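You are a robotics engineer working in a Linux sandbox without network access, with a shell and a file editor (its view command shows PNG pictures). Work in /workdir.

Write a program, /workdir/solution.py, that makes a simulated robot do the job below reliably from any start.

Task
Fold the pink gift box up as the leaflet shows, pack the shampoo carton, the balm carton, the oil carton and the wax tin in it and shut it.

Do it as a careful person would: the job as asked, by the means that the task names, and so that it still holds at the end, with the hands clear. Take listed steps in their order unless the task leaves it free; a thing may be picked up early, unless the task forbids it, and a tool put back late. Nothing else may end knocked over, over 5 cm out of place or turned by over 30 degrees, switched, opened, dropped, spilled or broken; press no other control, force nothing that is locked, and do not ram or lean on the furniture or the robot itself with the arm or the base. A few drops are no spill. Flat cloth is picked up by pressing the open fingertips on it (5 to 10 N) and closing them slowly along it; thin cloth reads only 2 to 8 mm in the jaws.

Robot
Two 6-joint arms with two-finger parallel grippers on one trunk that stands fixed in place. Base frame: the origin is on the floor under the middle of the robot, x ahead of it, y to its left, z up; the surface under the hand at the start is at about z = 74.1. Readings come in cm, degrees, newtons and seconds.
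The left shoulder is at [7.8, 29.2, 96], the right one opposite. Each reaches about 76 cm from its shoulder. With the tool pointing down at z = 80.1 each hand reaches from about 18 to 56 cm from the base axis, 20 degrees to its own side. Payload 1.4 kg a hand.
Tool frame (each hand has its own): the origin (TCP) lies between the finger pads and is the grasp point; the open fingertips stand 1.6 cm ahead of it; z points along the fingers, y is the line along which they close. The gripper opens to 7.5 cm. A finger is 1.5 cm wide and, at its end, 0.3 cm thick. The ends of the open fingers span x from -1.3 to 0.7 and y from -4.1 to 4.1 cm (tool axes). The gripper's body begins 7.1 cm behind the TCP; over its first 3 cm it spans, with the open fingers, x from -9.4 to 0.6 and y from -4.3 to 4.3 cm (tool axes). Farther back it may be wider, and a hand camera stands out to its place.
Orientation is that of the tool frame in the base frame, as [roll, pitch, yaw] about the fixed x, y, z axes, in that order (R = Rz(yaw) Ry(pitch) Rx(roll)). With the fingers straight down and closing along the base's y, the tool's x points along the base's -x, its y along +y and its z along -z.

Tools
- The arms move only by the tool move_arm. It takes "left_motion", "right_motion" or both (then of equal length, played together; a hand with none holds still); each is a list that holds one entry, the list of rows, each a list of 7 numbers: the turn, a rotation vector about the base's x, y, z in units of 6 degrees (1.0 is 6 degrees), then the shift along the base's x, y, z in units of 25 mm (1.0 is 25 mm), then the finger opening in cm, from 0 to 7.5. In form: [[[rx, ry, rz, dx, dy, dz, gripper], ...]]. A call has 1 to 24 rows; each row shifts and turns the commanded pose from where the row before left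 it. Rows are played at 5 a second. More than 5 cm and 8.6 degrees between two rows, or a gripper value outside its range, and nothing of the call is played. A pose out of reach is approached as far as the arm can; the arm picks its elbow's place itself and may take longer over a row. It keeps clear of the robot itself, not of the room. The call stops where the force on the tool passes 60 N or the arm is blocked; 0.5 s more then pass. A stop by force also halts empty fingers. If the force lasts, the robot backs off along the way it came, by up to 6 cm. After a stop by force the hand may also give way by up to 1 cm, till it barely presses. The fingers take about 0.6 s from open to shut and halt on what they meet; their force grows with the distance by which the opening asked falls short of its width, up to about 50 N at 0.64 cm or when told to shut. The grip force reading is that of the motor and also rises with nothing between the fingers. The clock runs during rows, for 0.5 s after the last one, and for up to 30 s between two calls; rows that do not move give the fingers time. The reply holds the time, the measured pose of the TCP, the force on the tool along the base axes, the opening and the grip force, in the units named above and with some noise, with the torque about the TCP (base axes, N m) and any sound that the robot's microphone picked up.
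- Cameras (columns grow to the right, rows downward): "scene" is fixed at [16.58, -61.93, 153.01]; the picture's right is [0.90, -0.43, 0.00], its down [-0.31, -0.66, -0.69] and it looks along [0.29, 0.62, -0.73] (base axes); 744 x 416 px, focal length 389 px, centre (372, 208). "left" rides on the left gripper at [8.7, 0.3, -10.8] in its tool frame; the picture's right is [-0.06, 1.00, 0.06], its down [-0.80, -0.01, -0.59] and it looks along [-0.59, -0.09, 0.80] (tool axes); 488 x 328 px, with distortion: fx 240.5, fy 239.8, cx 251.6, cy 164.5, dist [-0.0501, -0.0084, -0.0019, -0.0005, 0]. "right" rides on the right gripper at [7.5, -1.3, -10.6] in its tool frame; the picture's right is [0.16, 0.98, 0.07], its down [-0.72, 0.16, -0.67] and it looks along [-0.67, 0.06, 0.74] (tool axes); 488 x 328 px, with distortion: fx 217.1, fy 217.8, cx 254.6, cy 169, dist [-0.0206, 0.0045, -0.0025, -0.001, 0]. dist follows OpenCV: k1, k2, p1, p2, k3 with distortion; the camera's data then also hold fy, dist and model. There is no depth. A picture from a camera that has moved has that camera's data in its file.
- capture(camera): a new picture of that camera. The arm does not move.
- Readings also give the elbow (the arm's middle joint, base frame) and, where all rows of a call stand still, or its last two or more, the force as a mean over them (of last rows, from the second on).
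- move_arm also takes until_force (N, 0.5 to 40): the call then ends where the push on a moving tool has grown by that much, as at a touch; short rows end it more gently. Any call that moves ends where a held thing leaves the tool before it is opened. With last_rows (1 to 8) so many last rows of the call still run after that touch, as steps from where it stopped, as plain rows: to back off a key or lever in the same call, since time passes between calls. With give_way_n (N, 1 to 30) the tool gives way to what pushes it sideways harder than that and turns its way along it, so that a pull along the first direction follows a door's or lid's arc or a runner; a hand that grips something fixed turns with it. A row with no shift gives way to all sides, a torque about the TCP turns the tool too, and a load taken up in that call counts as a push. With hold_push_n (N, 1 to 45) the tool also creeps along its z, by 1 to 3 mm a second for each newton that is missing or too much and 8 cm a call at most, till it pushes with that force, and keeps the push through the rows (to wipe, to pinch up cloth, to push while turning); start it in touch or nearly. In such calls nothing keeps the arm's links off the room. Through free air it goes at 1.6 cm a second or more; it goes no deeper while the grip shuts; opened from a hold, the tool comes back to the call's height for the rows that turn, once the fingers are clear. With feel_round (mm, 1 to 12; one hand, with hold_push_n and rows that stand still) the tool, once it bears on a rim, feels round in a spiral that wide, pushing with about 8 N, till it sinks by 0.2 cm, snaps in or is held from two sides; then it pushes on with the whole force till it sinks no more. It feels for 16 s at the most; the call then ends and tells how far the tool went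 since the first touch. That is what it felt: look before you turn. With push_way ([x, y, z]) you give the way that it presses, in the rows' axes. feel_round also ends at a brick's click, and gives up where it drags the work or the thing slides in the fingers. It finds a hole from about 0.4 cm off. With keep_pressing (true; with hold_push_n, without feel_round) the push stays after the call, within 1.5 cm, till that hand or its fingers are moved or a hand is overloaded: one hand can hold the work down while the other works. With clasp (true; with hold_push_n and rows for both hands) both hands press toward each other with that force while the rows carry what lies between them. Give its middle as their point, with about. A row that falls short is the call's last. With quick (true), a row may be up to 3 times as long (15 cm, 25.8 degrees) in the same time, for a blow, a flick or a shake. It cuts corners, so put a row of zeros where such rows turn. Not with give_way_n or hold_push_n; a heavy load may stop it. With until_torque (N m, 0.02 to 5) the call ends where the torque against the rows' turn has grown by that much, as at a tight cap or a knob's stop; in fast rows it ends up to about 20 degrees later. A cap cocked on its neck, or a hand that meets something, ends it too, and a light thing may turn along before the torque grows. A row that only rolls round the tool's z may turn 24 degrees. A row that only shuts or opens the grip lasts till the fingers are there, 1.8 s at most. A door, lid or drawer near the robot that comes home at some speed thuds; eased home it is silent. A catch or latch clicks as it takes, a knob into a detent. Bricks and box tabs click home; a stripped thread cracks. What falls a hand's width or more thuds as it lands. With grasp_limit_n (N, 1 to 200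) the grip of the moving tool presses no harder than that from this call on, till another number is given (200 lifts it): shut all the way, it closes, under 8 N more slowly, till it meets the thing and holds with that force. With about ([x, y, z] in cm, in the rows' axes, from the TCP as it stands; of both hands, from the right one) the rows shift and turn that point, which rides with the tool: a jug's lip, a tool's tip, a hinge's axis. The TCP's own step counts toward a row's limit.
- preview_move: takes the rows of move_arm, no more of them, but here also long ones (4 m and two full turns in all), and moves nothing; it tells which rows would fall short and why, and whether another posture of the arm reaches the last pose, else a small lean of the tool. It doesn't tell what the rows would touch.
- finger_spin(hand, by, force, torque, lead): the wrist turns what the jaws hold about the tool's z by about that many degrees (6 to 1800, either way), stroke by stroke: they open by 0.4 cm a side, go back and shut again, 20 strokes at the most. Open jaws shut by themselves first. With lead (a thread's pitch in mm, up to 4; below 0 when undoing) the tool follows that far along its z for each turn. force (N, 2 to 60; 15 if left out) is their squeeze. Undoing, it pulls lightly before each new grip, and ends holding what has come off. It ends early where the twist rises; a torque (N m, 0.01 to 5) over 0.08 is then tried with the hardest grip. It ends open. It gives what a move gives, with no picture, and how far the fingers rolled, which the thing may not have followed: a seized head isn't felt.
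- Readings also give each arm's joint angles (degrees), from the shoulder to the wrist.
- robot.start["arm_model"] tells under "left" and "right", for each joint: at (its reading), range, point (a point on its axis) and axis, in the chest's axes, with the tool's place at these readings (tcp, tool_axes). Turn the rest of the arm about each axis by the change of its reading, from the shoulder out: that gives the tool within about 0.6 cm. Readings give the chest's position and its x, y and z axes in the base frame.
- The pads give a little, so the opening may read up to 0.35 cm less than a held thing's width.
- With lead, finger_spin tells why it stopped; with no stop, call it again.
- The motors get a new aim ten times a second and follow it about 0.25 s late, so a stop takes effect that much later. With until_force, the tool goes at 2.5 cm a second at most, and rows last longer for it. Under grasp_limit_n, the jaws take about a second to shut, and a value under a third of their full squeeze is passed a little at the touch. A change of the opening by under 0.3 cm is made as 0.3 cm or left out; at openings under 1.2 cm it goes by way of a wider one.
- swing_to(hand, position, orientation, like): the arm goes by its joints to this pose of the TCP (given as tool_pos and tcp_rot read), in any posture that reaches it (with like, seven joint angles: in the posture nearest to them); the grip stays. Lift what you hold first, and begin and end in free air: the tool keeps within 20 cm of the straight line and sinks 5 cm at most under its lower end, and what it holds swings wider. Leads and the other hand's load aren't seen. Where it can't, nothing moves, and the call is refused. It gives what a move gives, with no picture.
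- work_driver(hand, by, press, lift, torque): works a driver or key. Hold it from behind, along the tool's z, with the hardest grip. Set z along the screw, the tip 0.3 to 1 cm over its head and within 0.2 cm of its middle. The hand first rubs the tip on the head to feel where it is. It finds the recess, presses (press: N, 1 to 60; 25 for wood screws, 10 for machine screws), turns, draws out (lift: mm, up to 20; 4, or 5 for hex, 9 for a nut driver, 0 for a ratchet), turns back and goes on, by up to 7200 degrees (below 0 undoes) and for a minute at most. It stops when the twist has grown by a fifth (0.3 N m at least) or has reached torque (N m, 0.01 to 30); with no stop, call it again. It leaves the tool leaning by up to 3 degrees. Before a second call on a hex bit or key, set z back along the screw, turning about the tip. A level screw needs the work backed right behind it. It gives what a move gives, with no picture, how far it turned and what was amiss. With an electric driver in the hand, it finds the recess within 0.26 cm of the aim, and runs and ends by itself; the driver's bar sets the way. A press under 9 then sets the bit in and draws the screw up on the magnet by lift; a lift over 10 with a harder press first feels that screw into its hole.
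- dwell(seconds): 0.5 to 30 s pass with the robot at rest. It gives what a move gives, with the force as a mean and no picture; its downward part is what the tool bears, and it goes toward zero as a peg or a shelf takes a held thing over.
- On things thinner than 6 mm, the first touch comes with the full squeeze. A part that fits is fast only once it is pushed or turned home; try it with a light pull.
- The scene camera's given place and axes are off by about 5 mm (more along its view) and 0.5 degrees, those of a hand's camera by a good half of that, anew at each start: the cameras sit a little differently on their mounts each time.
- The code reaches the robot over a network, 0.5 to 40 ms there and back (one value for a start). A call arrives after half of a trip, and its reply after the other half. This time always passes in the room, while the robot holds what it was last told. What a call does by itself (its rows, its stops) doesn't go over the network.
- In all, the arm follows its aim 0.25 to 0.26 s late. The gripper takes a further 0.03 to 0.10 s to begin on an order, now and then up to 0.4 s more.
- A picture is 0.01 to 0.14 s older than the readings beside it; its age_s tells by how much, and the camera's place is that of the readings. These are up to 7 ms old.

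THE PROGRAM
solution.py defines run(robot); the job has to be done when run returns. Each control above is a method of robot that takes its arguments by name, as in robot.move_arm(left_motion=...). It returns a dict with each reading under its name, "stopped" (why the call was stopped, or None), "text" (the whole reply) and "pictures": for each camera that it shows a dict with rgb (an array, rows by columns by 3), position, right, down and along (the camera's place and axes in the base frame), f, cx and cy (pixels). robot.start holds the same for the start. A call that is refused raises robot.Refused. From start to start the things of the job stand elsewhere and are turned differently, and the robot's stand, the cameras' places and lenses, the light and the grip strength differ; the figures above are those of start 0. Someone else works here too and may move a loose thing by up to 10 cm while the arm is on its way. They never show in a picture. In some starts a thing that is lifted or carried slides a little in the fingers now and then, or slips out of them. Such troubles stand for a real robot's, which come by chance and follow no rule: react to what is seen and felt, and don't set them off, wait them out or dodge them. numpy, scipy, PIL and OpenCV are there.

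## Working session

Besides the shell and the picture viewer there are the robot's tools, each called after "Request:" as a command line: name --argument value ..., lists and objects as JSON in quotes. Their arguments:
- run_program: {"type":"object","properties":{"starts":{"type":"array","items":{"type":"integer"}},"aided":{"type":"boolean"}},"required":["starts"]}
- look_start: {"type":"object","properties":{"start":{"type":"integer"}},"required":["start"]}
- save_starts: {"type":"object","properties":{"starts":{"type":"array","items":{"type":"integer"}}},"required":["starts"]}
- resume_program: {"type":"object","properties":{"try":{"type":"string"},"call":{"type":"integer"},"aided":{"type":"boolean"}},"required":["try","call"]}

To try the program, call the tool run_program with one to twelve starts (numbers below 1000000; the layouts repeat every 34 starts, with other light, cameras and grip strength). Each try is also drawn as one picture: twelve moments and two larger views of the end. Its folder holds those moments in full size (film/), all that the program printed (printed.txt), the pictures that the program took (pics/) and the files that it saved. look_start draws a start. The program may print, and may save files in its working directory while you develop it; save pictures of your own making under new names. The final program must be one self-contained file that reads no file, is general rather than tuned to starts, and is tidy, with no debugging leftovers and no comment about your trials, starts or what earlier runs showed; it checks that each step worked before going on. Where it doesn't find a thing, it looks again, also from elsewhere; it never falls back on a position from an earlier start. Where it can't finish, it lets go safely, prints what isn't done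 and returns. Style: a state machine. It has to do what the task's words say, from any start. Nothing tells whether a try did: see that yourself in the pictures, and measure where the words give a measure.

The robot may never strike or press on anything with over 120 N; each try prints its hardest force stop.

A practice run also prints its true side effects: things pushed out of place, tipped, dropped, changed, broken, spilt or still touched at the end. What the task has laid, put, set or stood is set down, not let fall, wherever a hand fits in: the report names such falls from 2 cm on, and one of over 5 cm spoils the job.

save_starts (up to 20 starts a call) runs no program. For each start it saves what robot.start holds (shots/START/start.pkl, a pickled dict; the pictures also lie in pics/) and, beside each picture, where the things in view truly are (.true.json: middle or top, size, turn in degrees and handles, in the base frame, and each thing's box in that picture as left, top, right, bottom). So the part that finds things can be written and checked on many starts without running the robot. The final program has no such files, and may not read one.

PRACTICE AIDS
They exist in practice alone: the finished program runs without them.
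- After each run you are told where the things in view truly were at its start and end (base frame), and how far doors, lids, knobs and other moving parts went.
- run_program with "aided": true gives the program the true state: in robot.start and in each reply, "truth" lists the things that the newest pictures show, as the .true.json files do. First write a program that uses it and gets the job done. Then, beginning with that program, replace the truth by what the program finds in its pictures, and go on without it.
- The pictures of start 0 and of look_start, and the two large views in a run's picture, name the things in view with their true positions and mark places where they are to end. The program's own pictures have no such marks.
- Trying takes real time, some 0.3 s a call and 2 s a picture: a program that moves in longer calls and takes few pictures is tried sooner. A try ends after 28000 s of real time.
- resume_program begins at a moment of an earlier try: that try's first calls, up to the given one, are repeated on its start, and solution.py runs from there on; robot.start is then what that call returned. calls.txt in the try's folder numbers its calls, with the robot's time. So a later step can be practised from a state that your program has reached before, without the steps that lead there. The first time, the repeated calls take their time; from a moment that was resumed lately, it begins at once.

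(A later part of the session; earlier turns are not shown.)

```bash
cd /workdir; cat src/f_fold.py
```

```text
# ---------------------------------------------------------------- folding

OUTER, INNER = 1, -1


def fingertip(lean, across):
    """The lowest corner of a fingertip when the hand leans so far toward its camera."""
    return np.array([0.4 if lean >= 0 else -0.55, across, 1.6])


class Stance(namedtuple("Stance", "world hand crease along turn lean")):
    """A hand that closes across a crease. Places are given as x (out from the crease) and z (over the table)."""

    def frame(self):
        return self.world.box() @ crease_frame(self.crease)

    def point(self, finger, grip):
        return fingertip(self.lean, -np.sign(self.turn) * finger * grip / 2)

    def step(self, x, z, tilt, grip, finger=OUTER, force=(0, 0)):
        """A positive tilt raises the outer finger."""
        F, point = self.frame(), self.point(finger, grip)
        R = F[:3, :3] @ rot(EY, -tilt) @ rot(EZ, self.turn) @ DOWN @ rot(EY, -self.lean)
        return Step(tool_at(R, apply(F, (x, self.along, z)), point), grip, F[:3, :3] @ (force[0], 0, force[1]), point)

    def where(self, arm, finger=OUTER):
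        return apply(inv(self.frame()) @ arm.place(), self.point(finger, arm.width))[::2]

    def as_aimed(self, arm):
        """This stance, at that place along the crease where the arm aims now."""
        return self._replace(along=apply(inv(self.frame()) @ fk(arm.hand, arm.aim + arm.error()), self.point(0, 0))[1])

    def polar(self, panel, y):
        """How far from the crease, and at which angle, this place on a panel's middle line now is."""
        x, _, z = apply(inv(self.frame()) @ self.world.poses()[panel], (0, y, MID))
        return np.hypot(x, z - MID), heading((x, z - MID))

    def shove(self, x, aside=0.0):
        """The shut fingertips grazing the table, so far aside along the crease."""
        return self._replace(along=self.along + aside).step(x, 0, -8, 0.2, INNER, (0, -1.5))

    def astride(self, z, grip):
        """The fingertips at this height on either side of the standing wall."""
        return self.step(-0.35 if self.crease == "front" else 4 * cos(self.world.angle(self.crease)), z, 0, grip, 0)

    def pinch(self, x, tilt, width, press, squeeze=0.0):
        """The inner finger presses on the card at x, and the jaws are told to shut to less than this width."""
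        return self.step(x, BOARD, tilt, width, INNER, (0, -press))._replace(grip=width - squeeze)

    def bend(self, x, radius, angle, press):
        """A pinch whose outer fingertip is behind a flap at this angle, so far from its crease."""
        across = behind(radius, angle) - (x, BOARD)
        step = self.pinch(x, heading(across), norm(across), press)
        return step._replace(point=self.point(np.interp(angle, (110, 160), (-1, 0)), step.grip))

    def scoop(self, length, angle, push=0.0, overlap=1.8):
        """The slanted outer finger under the edge of a flap at this angle, and later behind it."""
        steep = max(angle, 65)
        x, z = behind(length, angle) - overlap * np.array([cos(steep), sin(steep)])
        inward = -np.interp(steep - angle, (0, 25), (0, push))
        return self.step(x, max(z, 0.1), -25, 3.0, force=(inward * cos(angle), inward * sin(angle)))

    def heave(self, length, angle, push=0.0):
        """The slanted, shut fingers under the lid or the back wall, and 2 cm past this place on it."""
        tilt = np.interp(angle, (5, 20, 48, 76), (-40, -62, -62, -40))
        steep = max(angle, 106 + tilt)
        x, z = behind(length, angle) - 2 * np.array([cos(steep), sin(steep)])
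        return self.step(x, max(z, 0.3), tilt, 0.2, INNER, (-push * sin(angle), push * cos(angle)))

    def lower(self, angle, push=0.0, brace=0.0):
        """The inner finger on the lid, at this angle to the upright back wall; the outer one closes in behind the wall."""
        place = behind(5.6, 90 + angle) + (0, WALL)
        across = (np.interp(angle, (40, 64), (2.5, MID)), 3.8) - place
        return self.step(*place, max(heading(across), -40), min(norm(across), WIDE), INNER,
                         (-brace - push * cos(angle), -push * sin(angle)))

    def tuck(self, lid, flap, push=0.0, down=0.0):
        """From the front, the shut fingertips on the face of the lid's flap, when lid and flap are at these angles."""
        T = self.world.poses(changes={"lid": lid + 90 - self.world.angle("back"), "flap": flap})["flap"]
        x, _, z = apply(inv(self.frame()) @ T, PANELS["flap"].crease + (0, 2.8, -0.3))
        return self.step(x, z, -40, 0.2, INNER, (-push, -push * cos(lid) - down))

    def stop(self, x, z, down=0.0):
        """The shut fingertips before the front wall, slanted out of the lid's way."""
        return self.step(x, z, -32, 0.2, INNER, (0, -down))

    def flush(self, rise, down=0.0):
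        """The outer fingertip over the rim, and the inner one over the shut lid."""
        return self.step(-0.4, TOP + rise, 0, 1.8, OUTER, (0, -down))

    def curl(self, wall, over, outside=0.0, force=(0, 0)):
        """The fingertips behind the inner wall, when the front wall and the roll over it are at these angles."""
        x, z = behind(WALL, wall) + 0.66 * np.array([cos(wall + over / 2), sin(wall + over / 2)]) + behind(3.1, wall + over) - MID
        return self.step(x + outside, z, -25, 1.0, INNER, force)

    def prop(self, wall, tilt=-30, grip=WIDE, push=0.0, outside=0.0):
        """The outer finger behind the top of the front wall, when that is at this angle."""
        x, z = behind(WALL, wall) - 0.8 * np.array([cos(max(wall, 60)), sin(max(wall, 60))])
        return self.step(x + outside, max(z, 0.2), tilt, grip, OUTER, (-push, 0))

    def sleeve(self, z, grip, down=0.0, gap=0.0):
        """The jaws over the upright front wall, with the outer fingertip at this height and gap from it."""
        return self.step(MID + gap, z, 0, grip, OUTER, (0, -down))


def behind(radius, angle):
    """The place on the outer face of a flap at this angle, so far from its crease."""
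    return np.array([radius * cos(angle) + MID * sin(angle), MID + radius * sin(angle) - MID * cos(angle)])


class Astride(namedtuple("Astride", "world hand ear turn skew lean")):
    """A hand astride a side wall at an ear. Places are given from the ear's crease: inward, and along the wall."""

    def step(self, finger, inward, along, z, grip, tilt=0, force=(0, 0)):
        """That finger's leading corner at this place; a tilt lowers the outer finger."""
        box, signs = self.world.box(), -np.sign(PANELS[self.ear].crease) * (1, 1, 0)
        R = rot(EY, -signs[0] * tilt) @ rot(EZ, self.turn + self.skew) @ DOWN @ rot(EY, -self.lean)
        point = fingertip(-self.fin_leads(), -finger * np.sign(R[0, 1]) * signs[0] * grip / 2)
        place = signs * (inward - HALF_X, along - 7.82, 0) + z * EZ
        return Step(box @ tool_at(R, place, point), grip, box[:3, :3] @ (signs * (*force, 0)), point)

    def fin_leads(self):
        return int(self.turn * PANELS[self.ear].crease[1] < 0)

    def poke(self, angle, push=0.0):
        """The outer fingertip low behind the ear, where it does not tip the side wall."""
        inward, along = (4.4 * sin(angle), -4.4 * cos(angle)) if angle > 0 else (6 * sin(angle), -4.4)
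        return self.step(OUTER, inward, along, 1.3, np.clip(2.8 - inward, 3.5, WIDE), 18,
                         (push * cos(angle), push * sin(angle)))

    def swing(self, angle, push=0.0, outside=1.6):
        """The inner finger behind the ear's top edge, and the other one so far outside the wall."""
        lead = 2.5 * np.tan(RAD * (42 - self.lean if self.fin_leads() else self.lean))
        inward, along = 3.5 * sin(angle) - MID * cos(angle), -3.5 * cos(angle) - MID * sin(angle)
        return self.step(INNER, inward, along - lead, 2.2, inward + outside, 0, (push * cos(angle), push * sin(angle)))


class Hold(namedtuple("Hold", "world hand place turn lean grip")):
    """Fingertips that press the box to the table."""

    def step(self, force=(0, 0, 0)):
        box, point = self.world.box(), fingertip(self.lean, 0)
        R = box[:3, :3] @ rot(EZ, self.turn) @ DOWN @ rot(EY, -self.lean)
        return Step(tool_at(R, apply(box, self.place), point), self.grip, force, point)


def flap_length(name):
    outline = PANELS[name].outline
    return apply(inv(crease_frame(name)), np.column_stack([outline, np.zeros(len(outline))]))[:, 0].max()


class Folder(Rig):
    """The ways of bending the card."""

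    def stances(self, crease, alongs, leans=(-12, -3, 4, 12, 19, 26)):
        for hand, along, turn, lean in itertools.product(HANDS, alongs, (90, -90), leans):
            yield 0.02 * abs(lean - 4) + 0.06 * abs(along - alongs[0]), Stance(self.world, hand, crease, along, turn, lean)

    def holds(self, places, blocks=(), z=BOARD, grip=6.0, leans=(-20, 3, 20, 35), force=22):
        """Ranked ways of pressing on the box at these places, of which the first is liked best."""
        options = []
        for hand, place, turn, lean in itertools.product(HANDS, places, range(0, 360, 30), leans):
            hold = Hold(self.world, hand, (*place, z), turn, lean, grip)
            options.append((0.05 * norm(np.subtract(place, places[0])) + 0.012 * abs(lean), hand,
                            [hold.step(-force * EZ), hold.step().raised(7.5 - z)], hold))
        return self.rank(options, self.standing() + list(blocks), True)

    def press(self, hold, force):
        arm = self.arms[hold.hand]
        arm.settle(hold.step().raised(1))
        if arm.miss(hold.step())[2] > 1.8:
            raise Setback("something is in the way of the holding hand")
        arm.go(hold.step(), hold.step(-force * EZ))
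        self.world.loosen_box(0.3, 1)

    def release(self, hold):
        arm = self.arms[hold.hand]
        arm.relax()
        self.lift(hold.hand)
        self.world.loosen_box(0.8, 2)

    def take_hold(self, hold, hand, step, force):
        """One hand holds the box down, and the other waits over its first step."""
        self.travel(**{hold.hand: self.over(hold.step()), hand: self.over(step)})
        self.look_again()
        self.press(hold, force)

    def look_again(self, cameras=CAMERAS):
        """A look that also makes sure that the box still is where the step was planned for."""
        before = self.world.x[:2].copy()
        self.look(cameras)
        if norm(self.world.x[:2] - before) > 2.5:
            raise Setback("the box has been moved")

    def toll(self, place):
        """What speaks against bringing the box straight to this place (x, y, yaw): goods in the way, or the leaflet."""
        world, gaps = self.world, []
        dots = np.reshape([good.dots() - 2 * EZ for good in world.goods.values()], (-1, 3))
        for between in np.linspace(world.x[World.PLACE], place, 5):
            with world.box_at(between):
                blocks = panel_blocks(world.poses())
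            gaps.append((min(block_distance(dots, *block).min(initial=9) for block in blocks),
                         min(self.off_leaflet(corners_of(block)).min() for block in blocks)))
        return np.less(gaps, np.minimum(np.subtract(gaps[0], 0.2), 1.0)).sum(0) @ (3, 100)

    def berths(self, least):
        """Places between the arms, so far behind the table's edge at least, to which the box could be drawn."""
        world = self.world
        square = world.x[3] + wrap(heading(world.table[:, 0]) - world.x[3], 180)
        for depth, aside, turn in itertools.product(np.arange(least, 22, 3), range(-16, 17, 8), (0, -14, 14, -28, 28)):
            x = (world.table[:3, 3] @ world.table[:3, 0] + depth - aside * world.table[1, 0]) / world.table[0, 0]
            if 33 < x and (x < 41 or depth < 17):
                yield np.array([x, aside, square + turn])

    def moves(self, least):
        """Places to which the box can be brought, each with the way of doing so."""
        if self.handles():
            yield from ((place, partial(self.drag, place)) for place in self.berths(least))
            return
        for (name, end), length, slant in itertools.product((("front", 9.8), ("back", 23.8)), (6, 12), (0, -0.45, 0.45)):
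            pushes = [(cost, s.hand, [s.shove(end + 2).raised(7), s.shove(end + 2), s.shove(end - length, slant * length)], s)
                      for cost, s in self.stances(name, (6 * slant,), (-12, 4, 20, 35))]
            stance = self.best(self.rank(pushes, self.standing(), True))[1]
            if stance:
                before, after = apply(stance.frame(), [(end, stance.along, 0), (end - length, stance.along + slant * length, 0)])
                middle = after + rot(EZ, 2.2 * slant * length) @ (self.world.x[:3] - before)
                place = np.array([*middle[:2], self.world.x[3] + 2.2 * slant * length])
                if min(self.inland([before, after])) > 2 and self.inland(middle) > 8:
                    yield place, partial(self.shove, stance, end, length, slant, place)

    def arrange(self, plan, least=7.0, fair=-3.0):
        """The best plan, after bringing the box to a better place if the plan is less than fair where it is."""
        for _ in range(3):
            here, found = self.world.x[World.PLACE], plan()
            score = found[0] - 5 * max(least - 1.5 - self.inland(self.world.x[:3]), 0)
            best = (score + 1, None)
            for place, move in sorted(self.moves(least), key=lambda m: norm((m[0] - here) * (1, 1, 0.3))) if score < fair else ():
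                if best[1] and best[0] > fair + 0.5:
                    break
                toll = self.toll(place)
                if toll < min(-best[0], 100):
                    with self.world.box_at(place):
                        best = max(best, (plan()[0] - toll, move), key=lambda pair: pair[0])
            if not best[1]:
                break
            best[1]()
        else:
            found = plan()
        if found[1] is None:
            raise Setback("the hands have no room for the next step")
        return found[1:]

    def shove(self, stance, end, length, slant, place):
        """Pushes the flat blank on by one of its ends, with the fingertips grazing the table."""
        arm = self.arms[stance.hand]
        self.alone(stance.hand, stance.shove(end + 2))
        self.look_again([stance.hand, "scene"])
        arm.settle(stance.shove(end + 2).raised(1))
        arm.go(stance.shove(end + 2), stance.shove(end - length - 1, slant * length), speed=0.6, rest=1)
        self.world.x[World.PLACE] = place
        self.world.loosen_box(2, 6)
        arm.relax()
        self.lift(stance.hand)
        self.look()

    def handles(self):
        """The walls that stand, and by which the box can be drawn."""
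        return [name for name in (*SIDES, "front") if abs(self.world.angle(name) - 90) < 16]

    def drag(self, place):
        """Takes the box by a wall and draws it to this place (x, y, yaw)."""
        world, here, options = self.world, self.world.x[World.PLACE], []
        for cost, s in itertools.chain(*[self.stances(name, (0, -4, 4)) for name in self.handles()]):
            with world.box_at(place):
                room = self.room(s.hand, [s.astride(7, 3.5), s.astride(2.8, 3.5)], self.standing())[0]
            if room > -1:
                options.append((cost - self.comfort(room), s.hand, [s.astride(7, 3.5), s.astride(2.8, 3.5)], s))
        stance = self.best(self.rank(options, self.standing()))[1]
        if stance is None:
            if norm(place - here) < 6:
                raise Setback("no hand can draw the box")
            return self.drag((here + place) / 2)
        arm = self.arms[stance.hand]
        self.alone(stance.hand, stance.astride(7, 3.5))
        self.look_again([stance.hand, "scene"])
        arm.settle(stance.astride(5.8, 3.5))
        arm.go(stance.astride(2.8, 3.5), stance.astride(2.8, 0), speed=0.6, rest=2, grasp_limit_n=35)
        grasp, path = inv(arm.place()) @ world.box(), []
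        for between in np.linspace(world.x[World.PLACE], place, 5):
            with world.box_at(between):
                path.append(stance.astride(3.0, 0))
        arm.go(*path, speed=0.7, rest=1)
        box = arm.place() @ grasp
        world.x[World.PLACE] = *box[:2, 3], here[2] + wrap(heading(box[:, 0]) - here[2])
        world.loosen_box(1, 5)
        arm.relax()
        arm.go(arm.here()._replace(grip=3.5), grasp_limit_n=200)
        self.lift(stance.hand)
        self.look()

    def straddle(self, stance, x, press):
        """Presses the inner finger on the card at x with the outer one just on the table; tells at which tilt."""
        arm = self.arms[stance.hand]
        arm.glide(stance.step(x, 2.5, -4.4, WIDE, INNER))
        self.look([stance.hand])
        arm.settle(stance.step(x, 1.1, -4.4, WIDE, INNER))
        arm.go(stance.pinch(x, -4.4, WIDE, 0), stance.pinch(x, -4.4, WIDE, 5), speed=0.3)
        for tilt in np.arange(-4.4, 0, 0.7):
            arm.go(stance.pinch(x, tilt, WIDE, press))
            if arm.force @ stance.frame()[:3, 0] > -0.14 * press:
                break
        return tilt

    def crack(self, stance, length, top=26, press=28):
        """Lifts a flat flap by its edge till its crease gives. The inner finger slides, which keeps the pinch tight."""
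        arm, level = self.arms[stance.hand], self.straddle(stance, length - 7.05, press)

        def pinched(tilt, more=0.0):
            width = np.interp(tilt, (level, 12, top), (6.6, 5.6, 5.4))
            x = np.sqrt(length ** 2 - (width * sin(max(tilt + 2, 0))) ** 2) - width * cos(tilt)
            return stance.step(x, BOARD, tilt, width + more, INNER, (-0.2 * press, -press))

        arm.go(stance.pinch(length - 7.05, level, 7.2, press, 0.6), rest=1)
        arm.go(*[pinched(tilt) for tilt in (*np.arange(level, 12, 1.2), *np.linspace(13, top, 4))])
        arm.go(pinched(top, 1.0))
        self.let_go(stance, stance.where(arm, INNER)[0], top)

    def let_go(self, stance, x, tilt):
        self.arms[stance.hand].glide(stance.pinch(x, tilt, WIDE, 0), stance.step(x + 0.3, 2.5, 26, WIDE, INNER),
                                     speed=1.5, grasp_limit_n=200)
        self.world.loosen_box(0.5, 2)

    def gauge(self, stance):
        """Looks from two sides, since one view can't tell a flat flap from a lifted one."""
        arm, first = self.arms[stance.hand], self.world.pin(self.picture(stance.hand), self.doubts)
        arm.glide(stance.step(max(stance.where(arm, INNER)[0], -3), 3, 0, WIDE, INNER))
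        self.inspect([stance.hand, "scene"], [first])

    def ratchet(self, stance, length, top, press=24):
        """Takes a flap whose edge is off the table as far over as one pinch can."""
        arm, start = self.arms[stance.hand], self.world.angle(stance.crease)
        edge = behind(length, start)
        x = max(max(edge[0], 0.3) + 0.5 - WIDE, -length - 0.8)
        level = np.interp(edge[1], (1, 2, 4), (-4, -1, 5))
        radius = min(length - 1.2, 0.15 - 0.5 * x)

        def on_edge(angle, tilt):
            return (behind(length, angle) - (x, BOARD)) @ (cos(tilt), sin(tilt))

        arm.settle(stance.step(x, 1.1, level, WIDE, INNER))
        arm.go(stance.pinch(x, level, WIDE, 0), stance.pinch(x, level, WIDE, press))
        if start < 70:
            arm.go(stance.pinch(x, level, 6.9, press, 0.8), rest=2, grasp_limit_n=0.45 * press)
            for tilt in (14, 28):
                width = arm.width - 0.6
                arm.go(stance.pinch(x, tilt, width, press, min(1.2, width - on_edge(110, 28))), speed=0.5)
            while on_edge(105, 28) < arm.width < width - 0.5:
                width = arm.width - 0.5
                arm.go(stance.pinch(x, 28, width, press, 0.8), speed=0.5, rest=1)
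        if start >= 70 or arm.width < on_edge(100, 28):
            path = [stance.bend(x, radius, angle, press) for angle in np.linspace(100, top if radius > 1.9 else 120, 6)]
            arm.go(*path, speed=0.5, rest=1, grasp_limit_n=0.7 * press)
            arm.go(*path[::-1], speed=0.5)
        arm.go(stance.pinch(x, 20, WIDE, press), speed=0.5, grasp_limit_n=200)
        self.let_go(stance, x, 20)

    def flap_options(self, name, alongs, length=None, whole=True):
        """Ranked stances for lifting a flap's edge and, if whole, for working it right over."""
        length, back = length or flap_length(name), self.world.angle("back")
        return self.rank([(cost + 2 * (s.lean < -5), s.hand, [
            s.step(length - 7, 7, 0, WIDE, INNER), s.pinch(length - 7, -4.5, WIDE, 28), s.pinch(length - 6.5, 28, 6, 26)]
            + whole * [s.bend(-length - 0.8, 0.55 + length / 2, angle, 24) for angle in (126, 170)]
            + ([self.on_lid(s, back).raised(3)] if back > 5 else []), s)
            for cost, s in self.stances(name, alongs)], self.standing(but="back" if "lid" in lineage(name) else name), True)

    def on_lid(self, stance, back):
        """The inner finger over its place on the lid, when the back wall is at this angle and the lid in proportion."""
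        world, step = self.world, stance.step(flap_length(stance.crease) - 7, 2.5, -4.4, WIDE, INNER)
        place = apply(inv(world.box()) @ step.T, step.point)
        lid = world.poses(changes={"back": back, "lid": world.angle("lid") * back / max(world.angle("back"), 1)})["lid"]
        return step._replace(T=tool_at(step.T[:3, :3], apply(lid, place), step.point)).raised(back / 12)

    def bear_down(self, stance):
        """Brings the springy lid down near the table with the inner finger."""
        world = self.world
        self.arms[stance.hand].glide(*[self.on_lid(stance, back) for back in np.linspace(world.angle("back"), 0, 4)], speed=1.2)
        for name in ("back", "lid"):
            world.expect(name, min(world.angle(name), 6), 4)

    def ear_stance(self, name):
        end = np.sign(PANELS[name].crease[1])
        places = [(x, -end * y) for x in (0, -4, 4) for y in (3, 10.5, 16)]

        def plan():
            options = []
            for hand, turn, skew, lean in itertools.product(HANDS, (90, -90), (0, -12, 12), (16, 26, 36)):
                s = Astride(self.world, hand, name, turn, skew, lean)
                steps = [s.poke(-35).raised(6), s.poke(-35), s.poke(100, 2), s.swing(30), s.swing(90, 2), s.swing(180)]
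                options.append((0.1 * abs(skew) + 0.04 * (36 - lean), hand, steps, s))
            return self.choose(self.rank(options, self.standing()), self.holds(places))

        return self.arrange(plan)

    def poke_ear(self, stance):
        arm, start = self.arms[stance.hand], min(self.world.angle(stance.ear) - 15, -30)
        arm.glide(stance.poke(start).raised(5))
        self.look([stance.hand])
        arm.settle(stance.poke(start))
        arm.go(*[stance.poke(angle, 2) for angle in range(0, 81, 20)], speed=0.6)
        arm.go(*[stance.poke(angle) for angle in (50, 20)])

    def turn_ear(self, stance, top):
        """Swings an ear in, and pinches it toward its side wall up to the top angle."""
        arm, start = self.arms[stance.hand], self.world.angle(stance.ear) - 25
        arm.glide(stance.swing(start).raised(4))
        self.look([stance.hand])
        arm.settle(stance.swing(start))
        arm.go(*[stance.swing(angle, 1.5) for angle in np.linspace(start, 110, 5)], stance.swing(130, 1.5, 0.5), speed=0.6)
        arm.go(stance.swing(145, 0, 0.1), stance.swing(top, 0, 0.1), speed=0.3, rest=2, grasp_limit_n=25)
        arm.go(stance.swing(135, 0, 0.1), *[stance.swing(angle) for angle in (110, 90, 70)], speed=0.6, grasp_limit_n=200)

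    def front_stance(self):
        def plan():
            works = self.rank([(cost, s.hand, [s.scoop(11, 0).raised(6), s.scoop(11, 0), s.scoop(9.7, 95), s.curl(25, 30, 3),
                                               s.prop(20), s.prop(86, -42), s.sleeve(1.8, 1.0, 32), s.sleeve(1.8, 6)], s)
                               for cost, s in self.stances("front", (0, -2, 2))], self.standing("front"))
            return self.choose(works, self.holds([(x, y) for x in (0, -3, 3) for y in (4, 5.5)]))

        return self.arrange(plan, 7, -7.5)

    def scoop_front(self, stance):
        """Gets a finger under the lifted front edge, and raises the three front panels by it."""
        arm, length = self.arms[stance.hand], stance.polar("inner", -17.9)[0]
        arm.settle(stance.scoop(11.2, 0).raised(0.5))
        arm.go(stance.step(10.6, 0, -25, 3, force=(0, -2)))
        arm.follow([stance.scoop(length, angle, 4) for angle in range(6, 96)], 1, 8, 1.3)
        arm.go(*[stance.scoop(length, angle) for angle in (80, 60, 45)], stance.scoop(11.5, 40))

    def curl_front(self, stance):
        """Stands the front wall up and bends its rim far over, so that the rim will not keep the tabs from going home."""
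        arm, angle = self.arms[stance.hand], self.world.angle
        start, bent = np.clip(angle("front") - 8, 0, 50), angle("rim") + angle("inner")
        outside = stance.curl(start, bent, 1.2 + 2.6 * max(cos(start + bent), 0))
        arm.glide(self.over(outside))
        arm.settle(outside)
        arm.go(*[stance.curl(wall, bent, 0, (-wall / 60, 0)) for wall in np.linspace(start, 88, 5)], speed=0.7)
        arm.go(*[stance.curl(86, over, 0, (-3 * cos(over), -3 * sin(over))) for over in np.linspace(bent, 75, 4)], speed=0.5)
        arm.go(*[stance.curl(wall, 152 - 0.9 * wall, 0, (0, -7)) for wall in (65, 45, 30, 20)], speed=0.4, rest=2)
        arm.go(stance.curl(25, 100), stance.curl(25, 60))

    def roll_front(self, stance):
        """Props the front wall upright, and rolls the inner wall over the ears and down."""
        arm, start = self.arms[stance.hand], np.clip(self.world.angle("front") - 5, 12, 50)
        arm.glide(self.over(stance.prop(start, outside=1.8)))
        arm.settle(stance.prop(start, outside=1.8))
        arm.go(*[stance.prop(wall, push=2.5) for wall in np.linspace(start, 86, 5)], speed=0.6)
        arm.go(stance.prop(86, -42, WIDE, 2.5), stance.prop(86, -42, 5.0, 2.5), speed=0.6, rest=1)
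        arm.go(stance.prop(86, -22, 4.5, 1.5), speed=0.4)
        for down in (2, 7, 12, 18):
            if stance.where(arm, INNER)[1] > 2.3:
                arm.go(stance.sleeve(2.2, 3.1, down, 0.7), speed=0.3, rest=1)

    def stroke_front(self, stance):
        """Pinches the rolled wall shut and strokes it downward, which sets the tabs in their slots."""
        arm = self.arms[stance.hand]
        for squeeze in (20, 32, 45):
            if arm.width > 1.1 and not self.tabs_clicked():
                arm.go(stance.sleeve(1.8, 1.0)._replace(grip=0), speed=0.3, rest=4, grasp_limit_n=squeeze)
        for down in (14, 20, 26, 32):
            if not self.tabs_clicked() and stance.where(arm)[1] > 0.9 and arm.width > 0.5:
                arm.go(stance.sleeve(1.8, 1.0, down)._replace(grip=0), speed=0.2, rest=1, grasp_limit_n=16)
        shut = 0.5 < arm.width < 1.4 and stance.where(arm)[1] < 3.8
        arm.relax()
        arm.go(stance.sleeve(max(stance.where(arm)[1], 1.8), 6.8, gap=0.6), speed=0.5, grasp_limit_n=200)
        if not shut:
            raise Setback("the front wall did not roll over")

    def press_tabs(self, x):
        """Presses on the rolled wall from above, ever harder, till the tabs click."""
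        hold, = self.arrange(lambda: self.best(self.holds([(x, -7.7)], z=TOP, grip=0.3, leans=(0, 10), force=32)))
        self.alone(hold.hand, hold.step())
        self.look([hold.hand])
        self.press(hold, 14)
        for force in (22, 30, 38):
            if not self.tabs_clicked() and self.arms[hold.hand].miss(hold.step())[2] > -0.7:
                self.arms[hold.hand].go(hold.step(-force * EZ), speed=0.3, rest=2)
        self.release(hold)
        self.inspect()

    def tabs_clicked(self):
        return sum(arm.clicks for arm in self.arms.values()) >= 2

    def lid_options(self, length, last):
        return self.rank([(cost + 0.3 * abs(s.along), s.hand, [
            s.heave(length + 3, 0).raised(7), *[s.heave(length, angle) for angle in (0, 20, 48)], s.heave(8.8, 30), s.heave(8.8, 102),
            *[s.lower(angle, angle / 9) for angle in (30, 66, 90) if angle <= last]], s)
            for cost, s in self.stances("back", (0, -2, 2), (-12, 4, 20, 35))], self.standing("back"))

    def raise_lid(self, stance, panel, y):
        """Lifts the lid by its far end, slides in under it, and pushes it close to its hinge till the back wall stands."""
        arm, (length, start) = self.arms[stance.hand], stance.polar(panel, y)
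        outside = stance.heave(length + 3, min(start, 40) - 3)
        arm.glide(self.over(outside))
        arm.settle(outside.raised(0.5))
        arm.go(outside._replace(force=-2 * EZ), speed=0.3)
        clear = arm.miss(outside)[2] + 0.35   # slanted fingertips would jam on the table
        arm.go(outside.raised(clear), *[stance.heave(length - 0.6, angle).raised(clear)
                                        for angle in np.linspace(min(start, 40) + 1, 48, 10)], speed=0.7)
        arm.go(stance.heave(14, 40), stance.heave(8.8, 30), speed=0.8)
        arm.go(*[stance.heave(8.8, angle, 2.5) for angle in np.linspace(40, 102, 7)], speed=0.5, rest=1)
        self.world.loosen_box(0.6, 2)
        self.look(doubts={"back": (10, 60, 92), "lid": (10, 30, 60)})
```

```bash
cd /workdir; cat src/h_job.py src/i_run.py
```

```text
# ---------------------------------------------------------------- the job

FRONT_COURSE = {"front": (0, 3, 3, 28, 20, 58, 82, 50, 90), "rim": (0, 3, 6, 18, 60, 30, 42, 55, 80),
                "inner": (0, 8, 50, 12, 18, 14, 16, 55, 99)}
LID_COURSE = {"back": (0, 15, 45, 64, 80, 90), "lid": (0, 6, 15, 47, 62, 91)}


class Job(Packer):
    """The steps of the job. Each looks what is left to do, does it and checks it, or raises a Setback."""

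    def survey(self):
        """Finds the blank, the table's edge and the goods, and measures the arms' errors against the blank."""
        world = self.world
        views = [self.picture(camera) for camera in CAMERAS]
        if world.find_box(views, np.arange(-180, 180, 4)) < 0.45 or world.observe(views, {}) < 0.6:
            self.park()
            raise Setback("the blank is not in view")
        for hand, (turn, height) in itertools.product(HANDS, ((-40, 13), (20, 9), (-90, 9))):
            place = (np.clip(world.x[0] - 7, 33, 38), 9 * SIDE[hand], world.x[2] + height)
            self.alone(hand, Step(tool_at(rot(EZ, turn * SIDE[hand]) @ DOWN, place), 3.0))
            views.append(self.picture(hand))
            world.sight_fingers(views[-1], self.arms[hand].width)
            world.observe(views[-1:], {})
        self.park()
        world.find_table(views + self.look())
        self.seek_goods(KINDS, views)

    def crease(self, name, stance, top, goal):
        """Works a flap over in pinches, each up to the top angle, till it stays at the goal."""
        self.doubts = {name: (0, 120)}
        for _ in range(14):
            if self.world.angle(name) >= goal:
                return
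            if self.world.angle(name) < 7:
                self.crack(stance, flap_length(name))
            else:
                self.ratchet(stance, flap_length(name), top)
            self.gauge(stance)
        raise Setback(f"the {name.strip('+-')} does not stay up")

    def fold_side(self):
        """Folds up the side that the hands can best get at."""
        names = [name for name in SIDES if self.world.angle(name) < 82]
        if names:
            stance, = self.arrange(lambda: max((self.best(self.flap_options(name, (0, -3, 3, -6, 6))) for name in names),
                                               key=lambda plan: plan[0]))
            name = stance.crease
            self.alone(stance.hand, stance.step(flap_length(name) - 7, 0, 0, WIDE, INNER))
            self.look_again()
            self.crease(name, stance, 172, 85)
            self.lift(stance.hand)
            self.look(doubts={end + name[-1]: (-45, 5) for end in ("front ear", "back ear")})

    def fold_ears(self):
        for name in ("front ear+", "back ear+", "front ear-", "back ear-"):
            self.doubts = {name: (-45, 130)}
            for _ in range(4):
                if self.world.angle(name) >= 84:
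                    break
                stance, hold = self.ear_stance(name)
                self.take_hold(hold, stance.hand, stance.poke(-30), 15)
                if self.world.angle(name) < 35:
                    self.poke_ear(stance)
                    self.lift(stance.hand)
                    self.inspect()
                if self.world.angle(name) > 15:
                    self.turn_ear(stance, 178)
                    self.lift(stance.hand)
                self.release(hold)
                self.inspect()
            if self.world.angle(name) < 78:
                raise Setback("an ear does not stay in")

    def front_turn(self):
        return sum(map(self.world.angle, FRONT_COURSE))

    def fold_front(self):
        world, self.doubts = self.world, FRONT_COURSE
        if not self.tabs_clicked() and world.angle("front") < 80:
            if self.front_turn() < 18:
                stance, = self.arrange(lambda: self.best(self.flap_options("rim", (0, -1.5, 1.5), 5.07, False)))
                self.alone(stance.hand, stance.step(-2, 0, 0, WIDE, INNER))
                self.crack(stance, 5.07, 30)
                self.gauge(stance)
                self.lift(stance.hand)
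            stance, hold = self.front_stance()
            self.take_hold(hold, stance.hand, stance.scoop(11, 0), 24)
            if self.front_turn() < 42:
                self.scoop_front(stance)
                self.lift(stance.hand)
            self.inspect()
            if self.front_turn() < 42:
                raise Setback("the front wall did not come up")
            if self.front_turn() - world.angle("front") < 62:
                self.curl_front(stance)
                self.lift(stance.hand)
                self.inspect()
            self.roll_front(stance)
            self.stroke_front(stance)
            self.lift(stance.hand)
            self.release(hold)
            self.inspect()
        for x in (0, -4, 4):
            if not self.tabs_clicked() and world.angle("front") >= 80:
                self.press_tabs(x)
        if not self.tabs_clicked():
            raise Setback("the tabs have not clicked home")
        self.doubts = {}
        for name, angle in {"front": 89.5, "rim": 80, "inner": 99}.items():
            world.expect(name, angle)
        for name in (*SIDES, "front ear+", "front ear-"):
            world.expect(name, 89.3)

    def raise_back(self):
        world = self.world
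        if world.angle("flap") < 10:
            stance, = self.arrange(lambda: self.best(self.flap_options("flap", (0, -3, 3), whole=False)))
            self.alone(stance.hand, stance.step(-3, 0, 0, WIDE, INNER))
            self.crease("flap", stance, 100, 10)
            self.lift(stance.hand)

        def plan():
            raised = panel_blocks(world.poses(changes={"back": 90, "lid": 30}))
            return self.choose(self.lid_options(23.6, 0), self.holds([(0, -3), (-3, -3), (3, -3)], raised[5:7], grip=3.0))

        stance, hold = self.arrange(plan, 7, -7.5)
        arm, self.doubts = self.arms[stance.hand], LID_COURSE
        self.take_hold(hold, stance.hand, stance.heave(26.6, 0), 14)
        self.raise_lid(stance, "flap", 32)
        stood = world.angle("back") > 70
        arm.go(stance.heave(8.8, 76), stance.heave(14, 56), stance.heave(22, 40), stance.heave(28, 25))
        self.inspect()
        self.lift(stance.hand)
        self.release(hold)
        if not stood:
            raise Setback("the back wall did not come up")

    def fold_tucks(self):
        """The wings must stand by themselves to pass the sides. The flap is to keep its spring, which holds the lid."""
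        world = self.world
        for name, top, goal in (("flap", 102, 45), ("wing+", 178, 89), ("wing-", 178, 89)):
            if world.angle(name) < goal:
                stance, hold = self.arrange(lambda: self.choose(self.flap_options(name, (0, -2, 2)),
                                                                self.holds([(x, y) for x in (0, -3, 3) for y in (-3, 0)])))
                self.take_hold(hold, stance.hand, self.on_lid(stance, world.angle("back")), 12)
                self.bear_down(stance)
                self.crease(name, stance, top, goal)
                world.expect("back", 25, 5)
                self.lift(stance.hand)
                self.release(hold)
                self.doubts = LID_COURSE
                self.inspect()

    def pack(self):
        world = self.world
        for name in [name for name in KINDS if name not in world.packed]:
            for _ in range(3):
                self.seek_goods([name])
                if name not in world.goods:
                    raise Setback(f"the {name} is not in view")
                picks = self.grasps(world.goods[name], 1.6)
                if self.best(picks)[0] > -4:
                    break
                self.draw_near(world.goods[name])
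            else:
                raise Setback(f"the {name} can't be taken")

            def plan():
                pairs = itertools.product(picks, self.grasps(self.slot(world.goods[name])[0], 0))
                return max(((self.comfort(a[0]) + self.comfort(b[0] + 1) - a[1], a[4], b[4]) for a, b in pairs
                            if (a[4].hand, a[4].lean) == (b[4].hand, b[4].lean) and b[0] > 0.1),
                           key=lambda pair: pair[0], default=(-np.inf, None, None))

            take, put = self.arrange(plan, 8)
            self.pick(world.goods[name], take)
            self.stow(put)

    def lid_angle(self):
        return self.world.angle("back") + self.world.angle("lid") - 90

    def shut(self):
        """One hand stops the box at its front while the other brings the lid down; then the first tucks the flap in."""
        world, self.doubts = self.world, LID_COURSE

        def plan():
            fronts = self.rank([(cost + 0.3 * abs(s.along), s.hand, [
                s.stop(0.6, 0.2), s.stop(4, 10), s.step(-1.5, 7, -40, 0.2, INNER), s.flush(0, 12)], s)
                for cost, s in self.stances("front", (0, -2, 2), (-12, 4, 20, 35))], self.standing("back"))
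            return self.choose(self.lid_options(20, 90), fronts)

        back, front = self.arrange(plan, 13.5, -7.5)
        pusher, tucker = self.arms[back.hand], self.arms[front.hand]
        self.travel(**{back.hand: self.over(back.heave(23, 0)), front.hand: front.stop(4, 8)})
        self.look_again()
        tucker.settle(front.stop(1.5, 1))
        tucker.go(front.stop(0.6, 0.6), front.stop(0.6, 0.2, 6))
        self.raise_lid(back, "lid", 28.16)
        if world.angle("back") < 75:
            raise Setback("the back wall did not come up")
        for name in ("back ear+", "back ear-"):
            world.expect(name, 91)
        pusher.go(back.heave(8.8, 80), back.heave(8.8, 56), back.heave(12.2, 56), speed=0.8)
        pusher.go(*[back.heave(12.2, angle, 1.5) for angle in (75, 92, 105)],
                  *[back.lower(angle, 2.2) for angle in (40, 48, 56, 66)], speed=0.5)
        tucker.relax()
        tucker.glide(front.stop(3.5, 2), front.stop(4, 9))
        aim = self.set_ajar(back, 66)
        self.tuck_flap(back.as_aimed(pusher), front, aim)
        self.press_flush(pusher, front.as_aimed(tucker))
        if not self.is_shut():
            raise Setback("the lid does not stay shut")

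    def is_shut(self):
        return self.lid_angle() > 84

    def set_ajar(self, back, aim):
        """Lowers the lid till its flap hangs just over the rim, and tells at what angle the hand aims for that."""
        pusher = self.arms[back.hand]
        for _ in range(4):
            self.world.loosen_box(0.6, 2)
            self.look(doubts={"back": (88, 88), "lid": (30, 85)})
            if abs(self.lid_angle() - 66) < 3:
                break
            aim += np.clip(0.9 * (66 - self.lid_angle()), -8, 8)
            pusher.go(back.as_aimed(pusher).lower(aim, 2.2), speed=0.4)
        if abs(self.lid_angle() - 66) > 7:
            raise Setback("the lid does not come down")
        return aim

    def tuck_flap(self, back, front, aim):
        """One hand braces the lid's hinge; the other bends the flap in and draws it down into the box."""
        world, pusher, tucker = self.world, self.arms[back.hand], self.arms[front.hand]
        tucker.settle(front.tuck(self.lid_angle(), world.angle("flap") - 10).raised(1.2))
        self.look([front.hand])
        lid, push = self.lid_angle(), 1.0
        tucker.settle(front.tuck(lid, world.angle("flap") - 15))
        for bends in ((*np.linspace(world.angle("flap"), 104, 5)[1:], 104), (104, 104)):
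            for flap in bends:
                step = front.tuck(lid, flap, push)
                tucker.go(step, speed=0.4)
                push = np.clip(push + 3 * tucker.miss(step) @ front.frame()[:3, 0] + (flap < 100), 1, 11)
                pusher.go(back.lower(aim, 2.2, max(push - 2.5, 0)))
            world.loosen_box(0.4, 1)
            world.expect("lid", world.angle("lid"), 4)
            self.look(doubts={"flap": (40, 120)})
            back, front = back.as_aimed(pusher), front.as_aimed(tucker)
        if world.angle("flap") < 85:
            raise Setback("the flap does not bend in")
        for angle in np.linspace(lid, 78, 4)[1:]:
            tucker.go(front.tuck(angle, 103, push, 1), speed=0.4)
            pusher.go(back.lower(aim + angle - lid, 2.2, max(push - 3, 0) * (angle < 78)), speed=0.3)
        tucker.go(front.tuck(75, 92), front.tuck(74, 50), speed=0.4)
        pusher.go(back.lower(86, 6), speed=0.3)

    def press_flush(self, pusher, front):
        """Presses the lid home with one finger, till the other one bears on the rim."""
        world, tucker = self.world, self.arms[front.hand]
        tucker.glide(front.stop(1, 9), front.flush(3.5))
        world.loosen_box(0.6, 2)
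        world.expect("flap", 90)
        self.look(doubts={"lid": (70, 92)})
        tucker.go(front.flush(1), front.flush(0, 10), speed=0.4, rest=1)
        pusher.relax()
        pusher.glide(*[pusher.here()._replace(grip=WIDE).raised(rise) for rise in (0.4, 5)], speed=0.5)
        tucker.relax()
        self.lift(front.hand)
        world.loosen_box(0.6, 2)
        self.inspect()

    def clear_up(self):
        self.park()
        self.look(doubts=LID_COURSE)

    def recover(self):
        """Lets go gently, clears the hands, and looks how things stand."""
        for arm in self.arms.values():
            arm.relax()
        for arm in self.arms.values():
            if arm.carried and arm.width > arm.carried.size[1] - 0.9:
                self.set_down(arm)
            arm.carried = None
            arm.go(arm.here()._replace(grip=min(arm.width + 3.5, WIDE)), speed=0.5, grasp_limit_n=200)
        self.lift(*HANDS)
        self.park()
        self.world.loosen_box(1.5, 4)
        if self.world.angle("back") > 3 and self.doubts is not LID_COURSE:
            self.look(doubts=LID_COURSE)
        self.inspect()


# ---------------------------------------------------------------- the state machine

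class State(enum.Enum):
    """The states in their order: what each is for, its step, and how often that may be tried."""
    SURVEY = ("find the blank", Job.survey, 3)
    ONE_SIDE = ("fold up one side", Job.fold_side, 4)
    OTHER_SIDE = ("fold up the other side", Job.fold_side, 4)
    EARS = ("turn in the ears", Job.fold_ears, 5)
    FRONT = ("roll the front wall over and click its tabs home", Job.fold_front, 6)
    BACK = ("fold up the back wall", Job.raise_back, 4)
    TUCKS = ("fold the wings and the flap", Job.fold_tucks, 5)
    PACK = ("pack the goods", Job.pack, 10)
    SHUT = ("shut the lid", Job.shut, 5)
    CLEAR = ("take the hands clear", Job.clear_up, 3)
    DONE = ("", None, 0)

    def __init__(self, purpose, step, tries):
        self.purpose, self.step, self.tries = purpose, step, tries

    def onward(self):
        """This state and those after it."""
        return list(State)[list(State).index(self):]


def attempt(job, step):
    """Takes a step, and tells whether it worked."""
    try:
        step(job)
        return True
    except (Setback, job.robot.Refused) as trouble:
        print("Setback:", trouble)
        return False


def work(job, state):
    failures = dict.fromkeys(State, 0)
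    while state is not State.DONE and failures[state] < state.tries:
        if not attempt(job, state.step):
            failures[state] += 1
            any(attempt(job, Job.recover) for _ in range(3))
        elif state is State.CLEAR and not job.is_shut():
            state = State.SHUT
            failures[state] += 1
        else:
            state = state.onward()[1]
    return state


def run(robot):
    left = work(Job(robot), State.SURVEY).onward()[:-1]
    print("Not done: " + "; ".join(state.purpose for state in left) if left else "The box is folded, packed and shut.")
```

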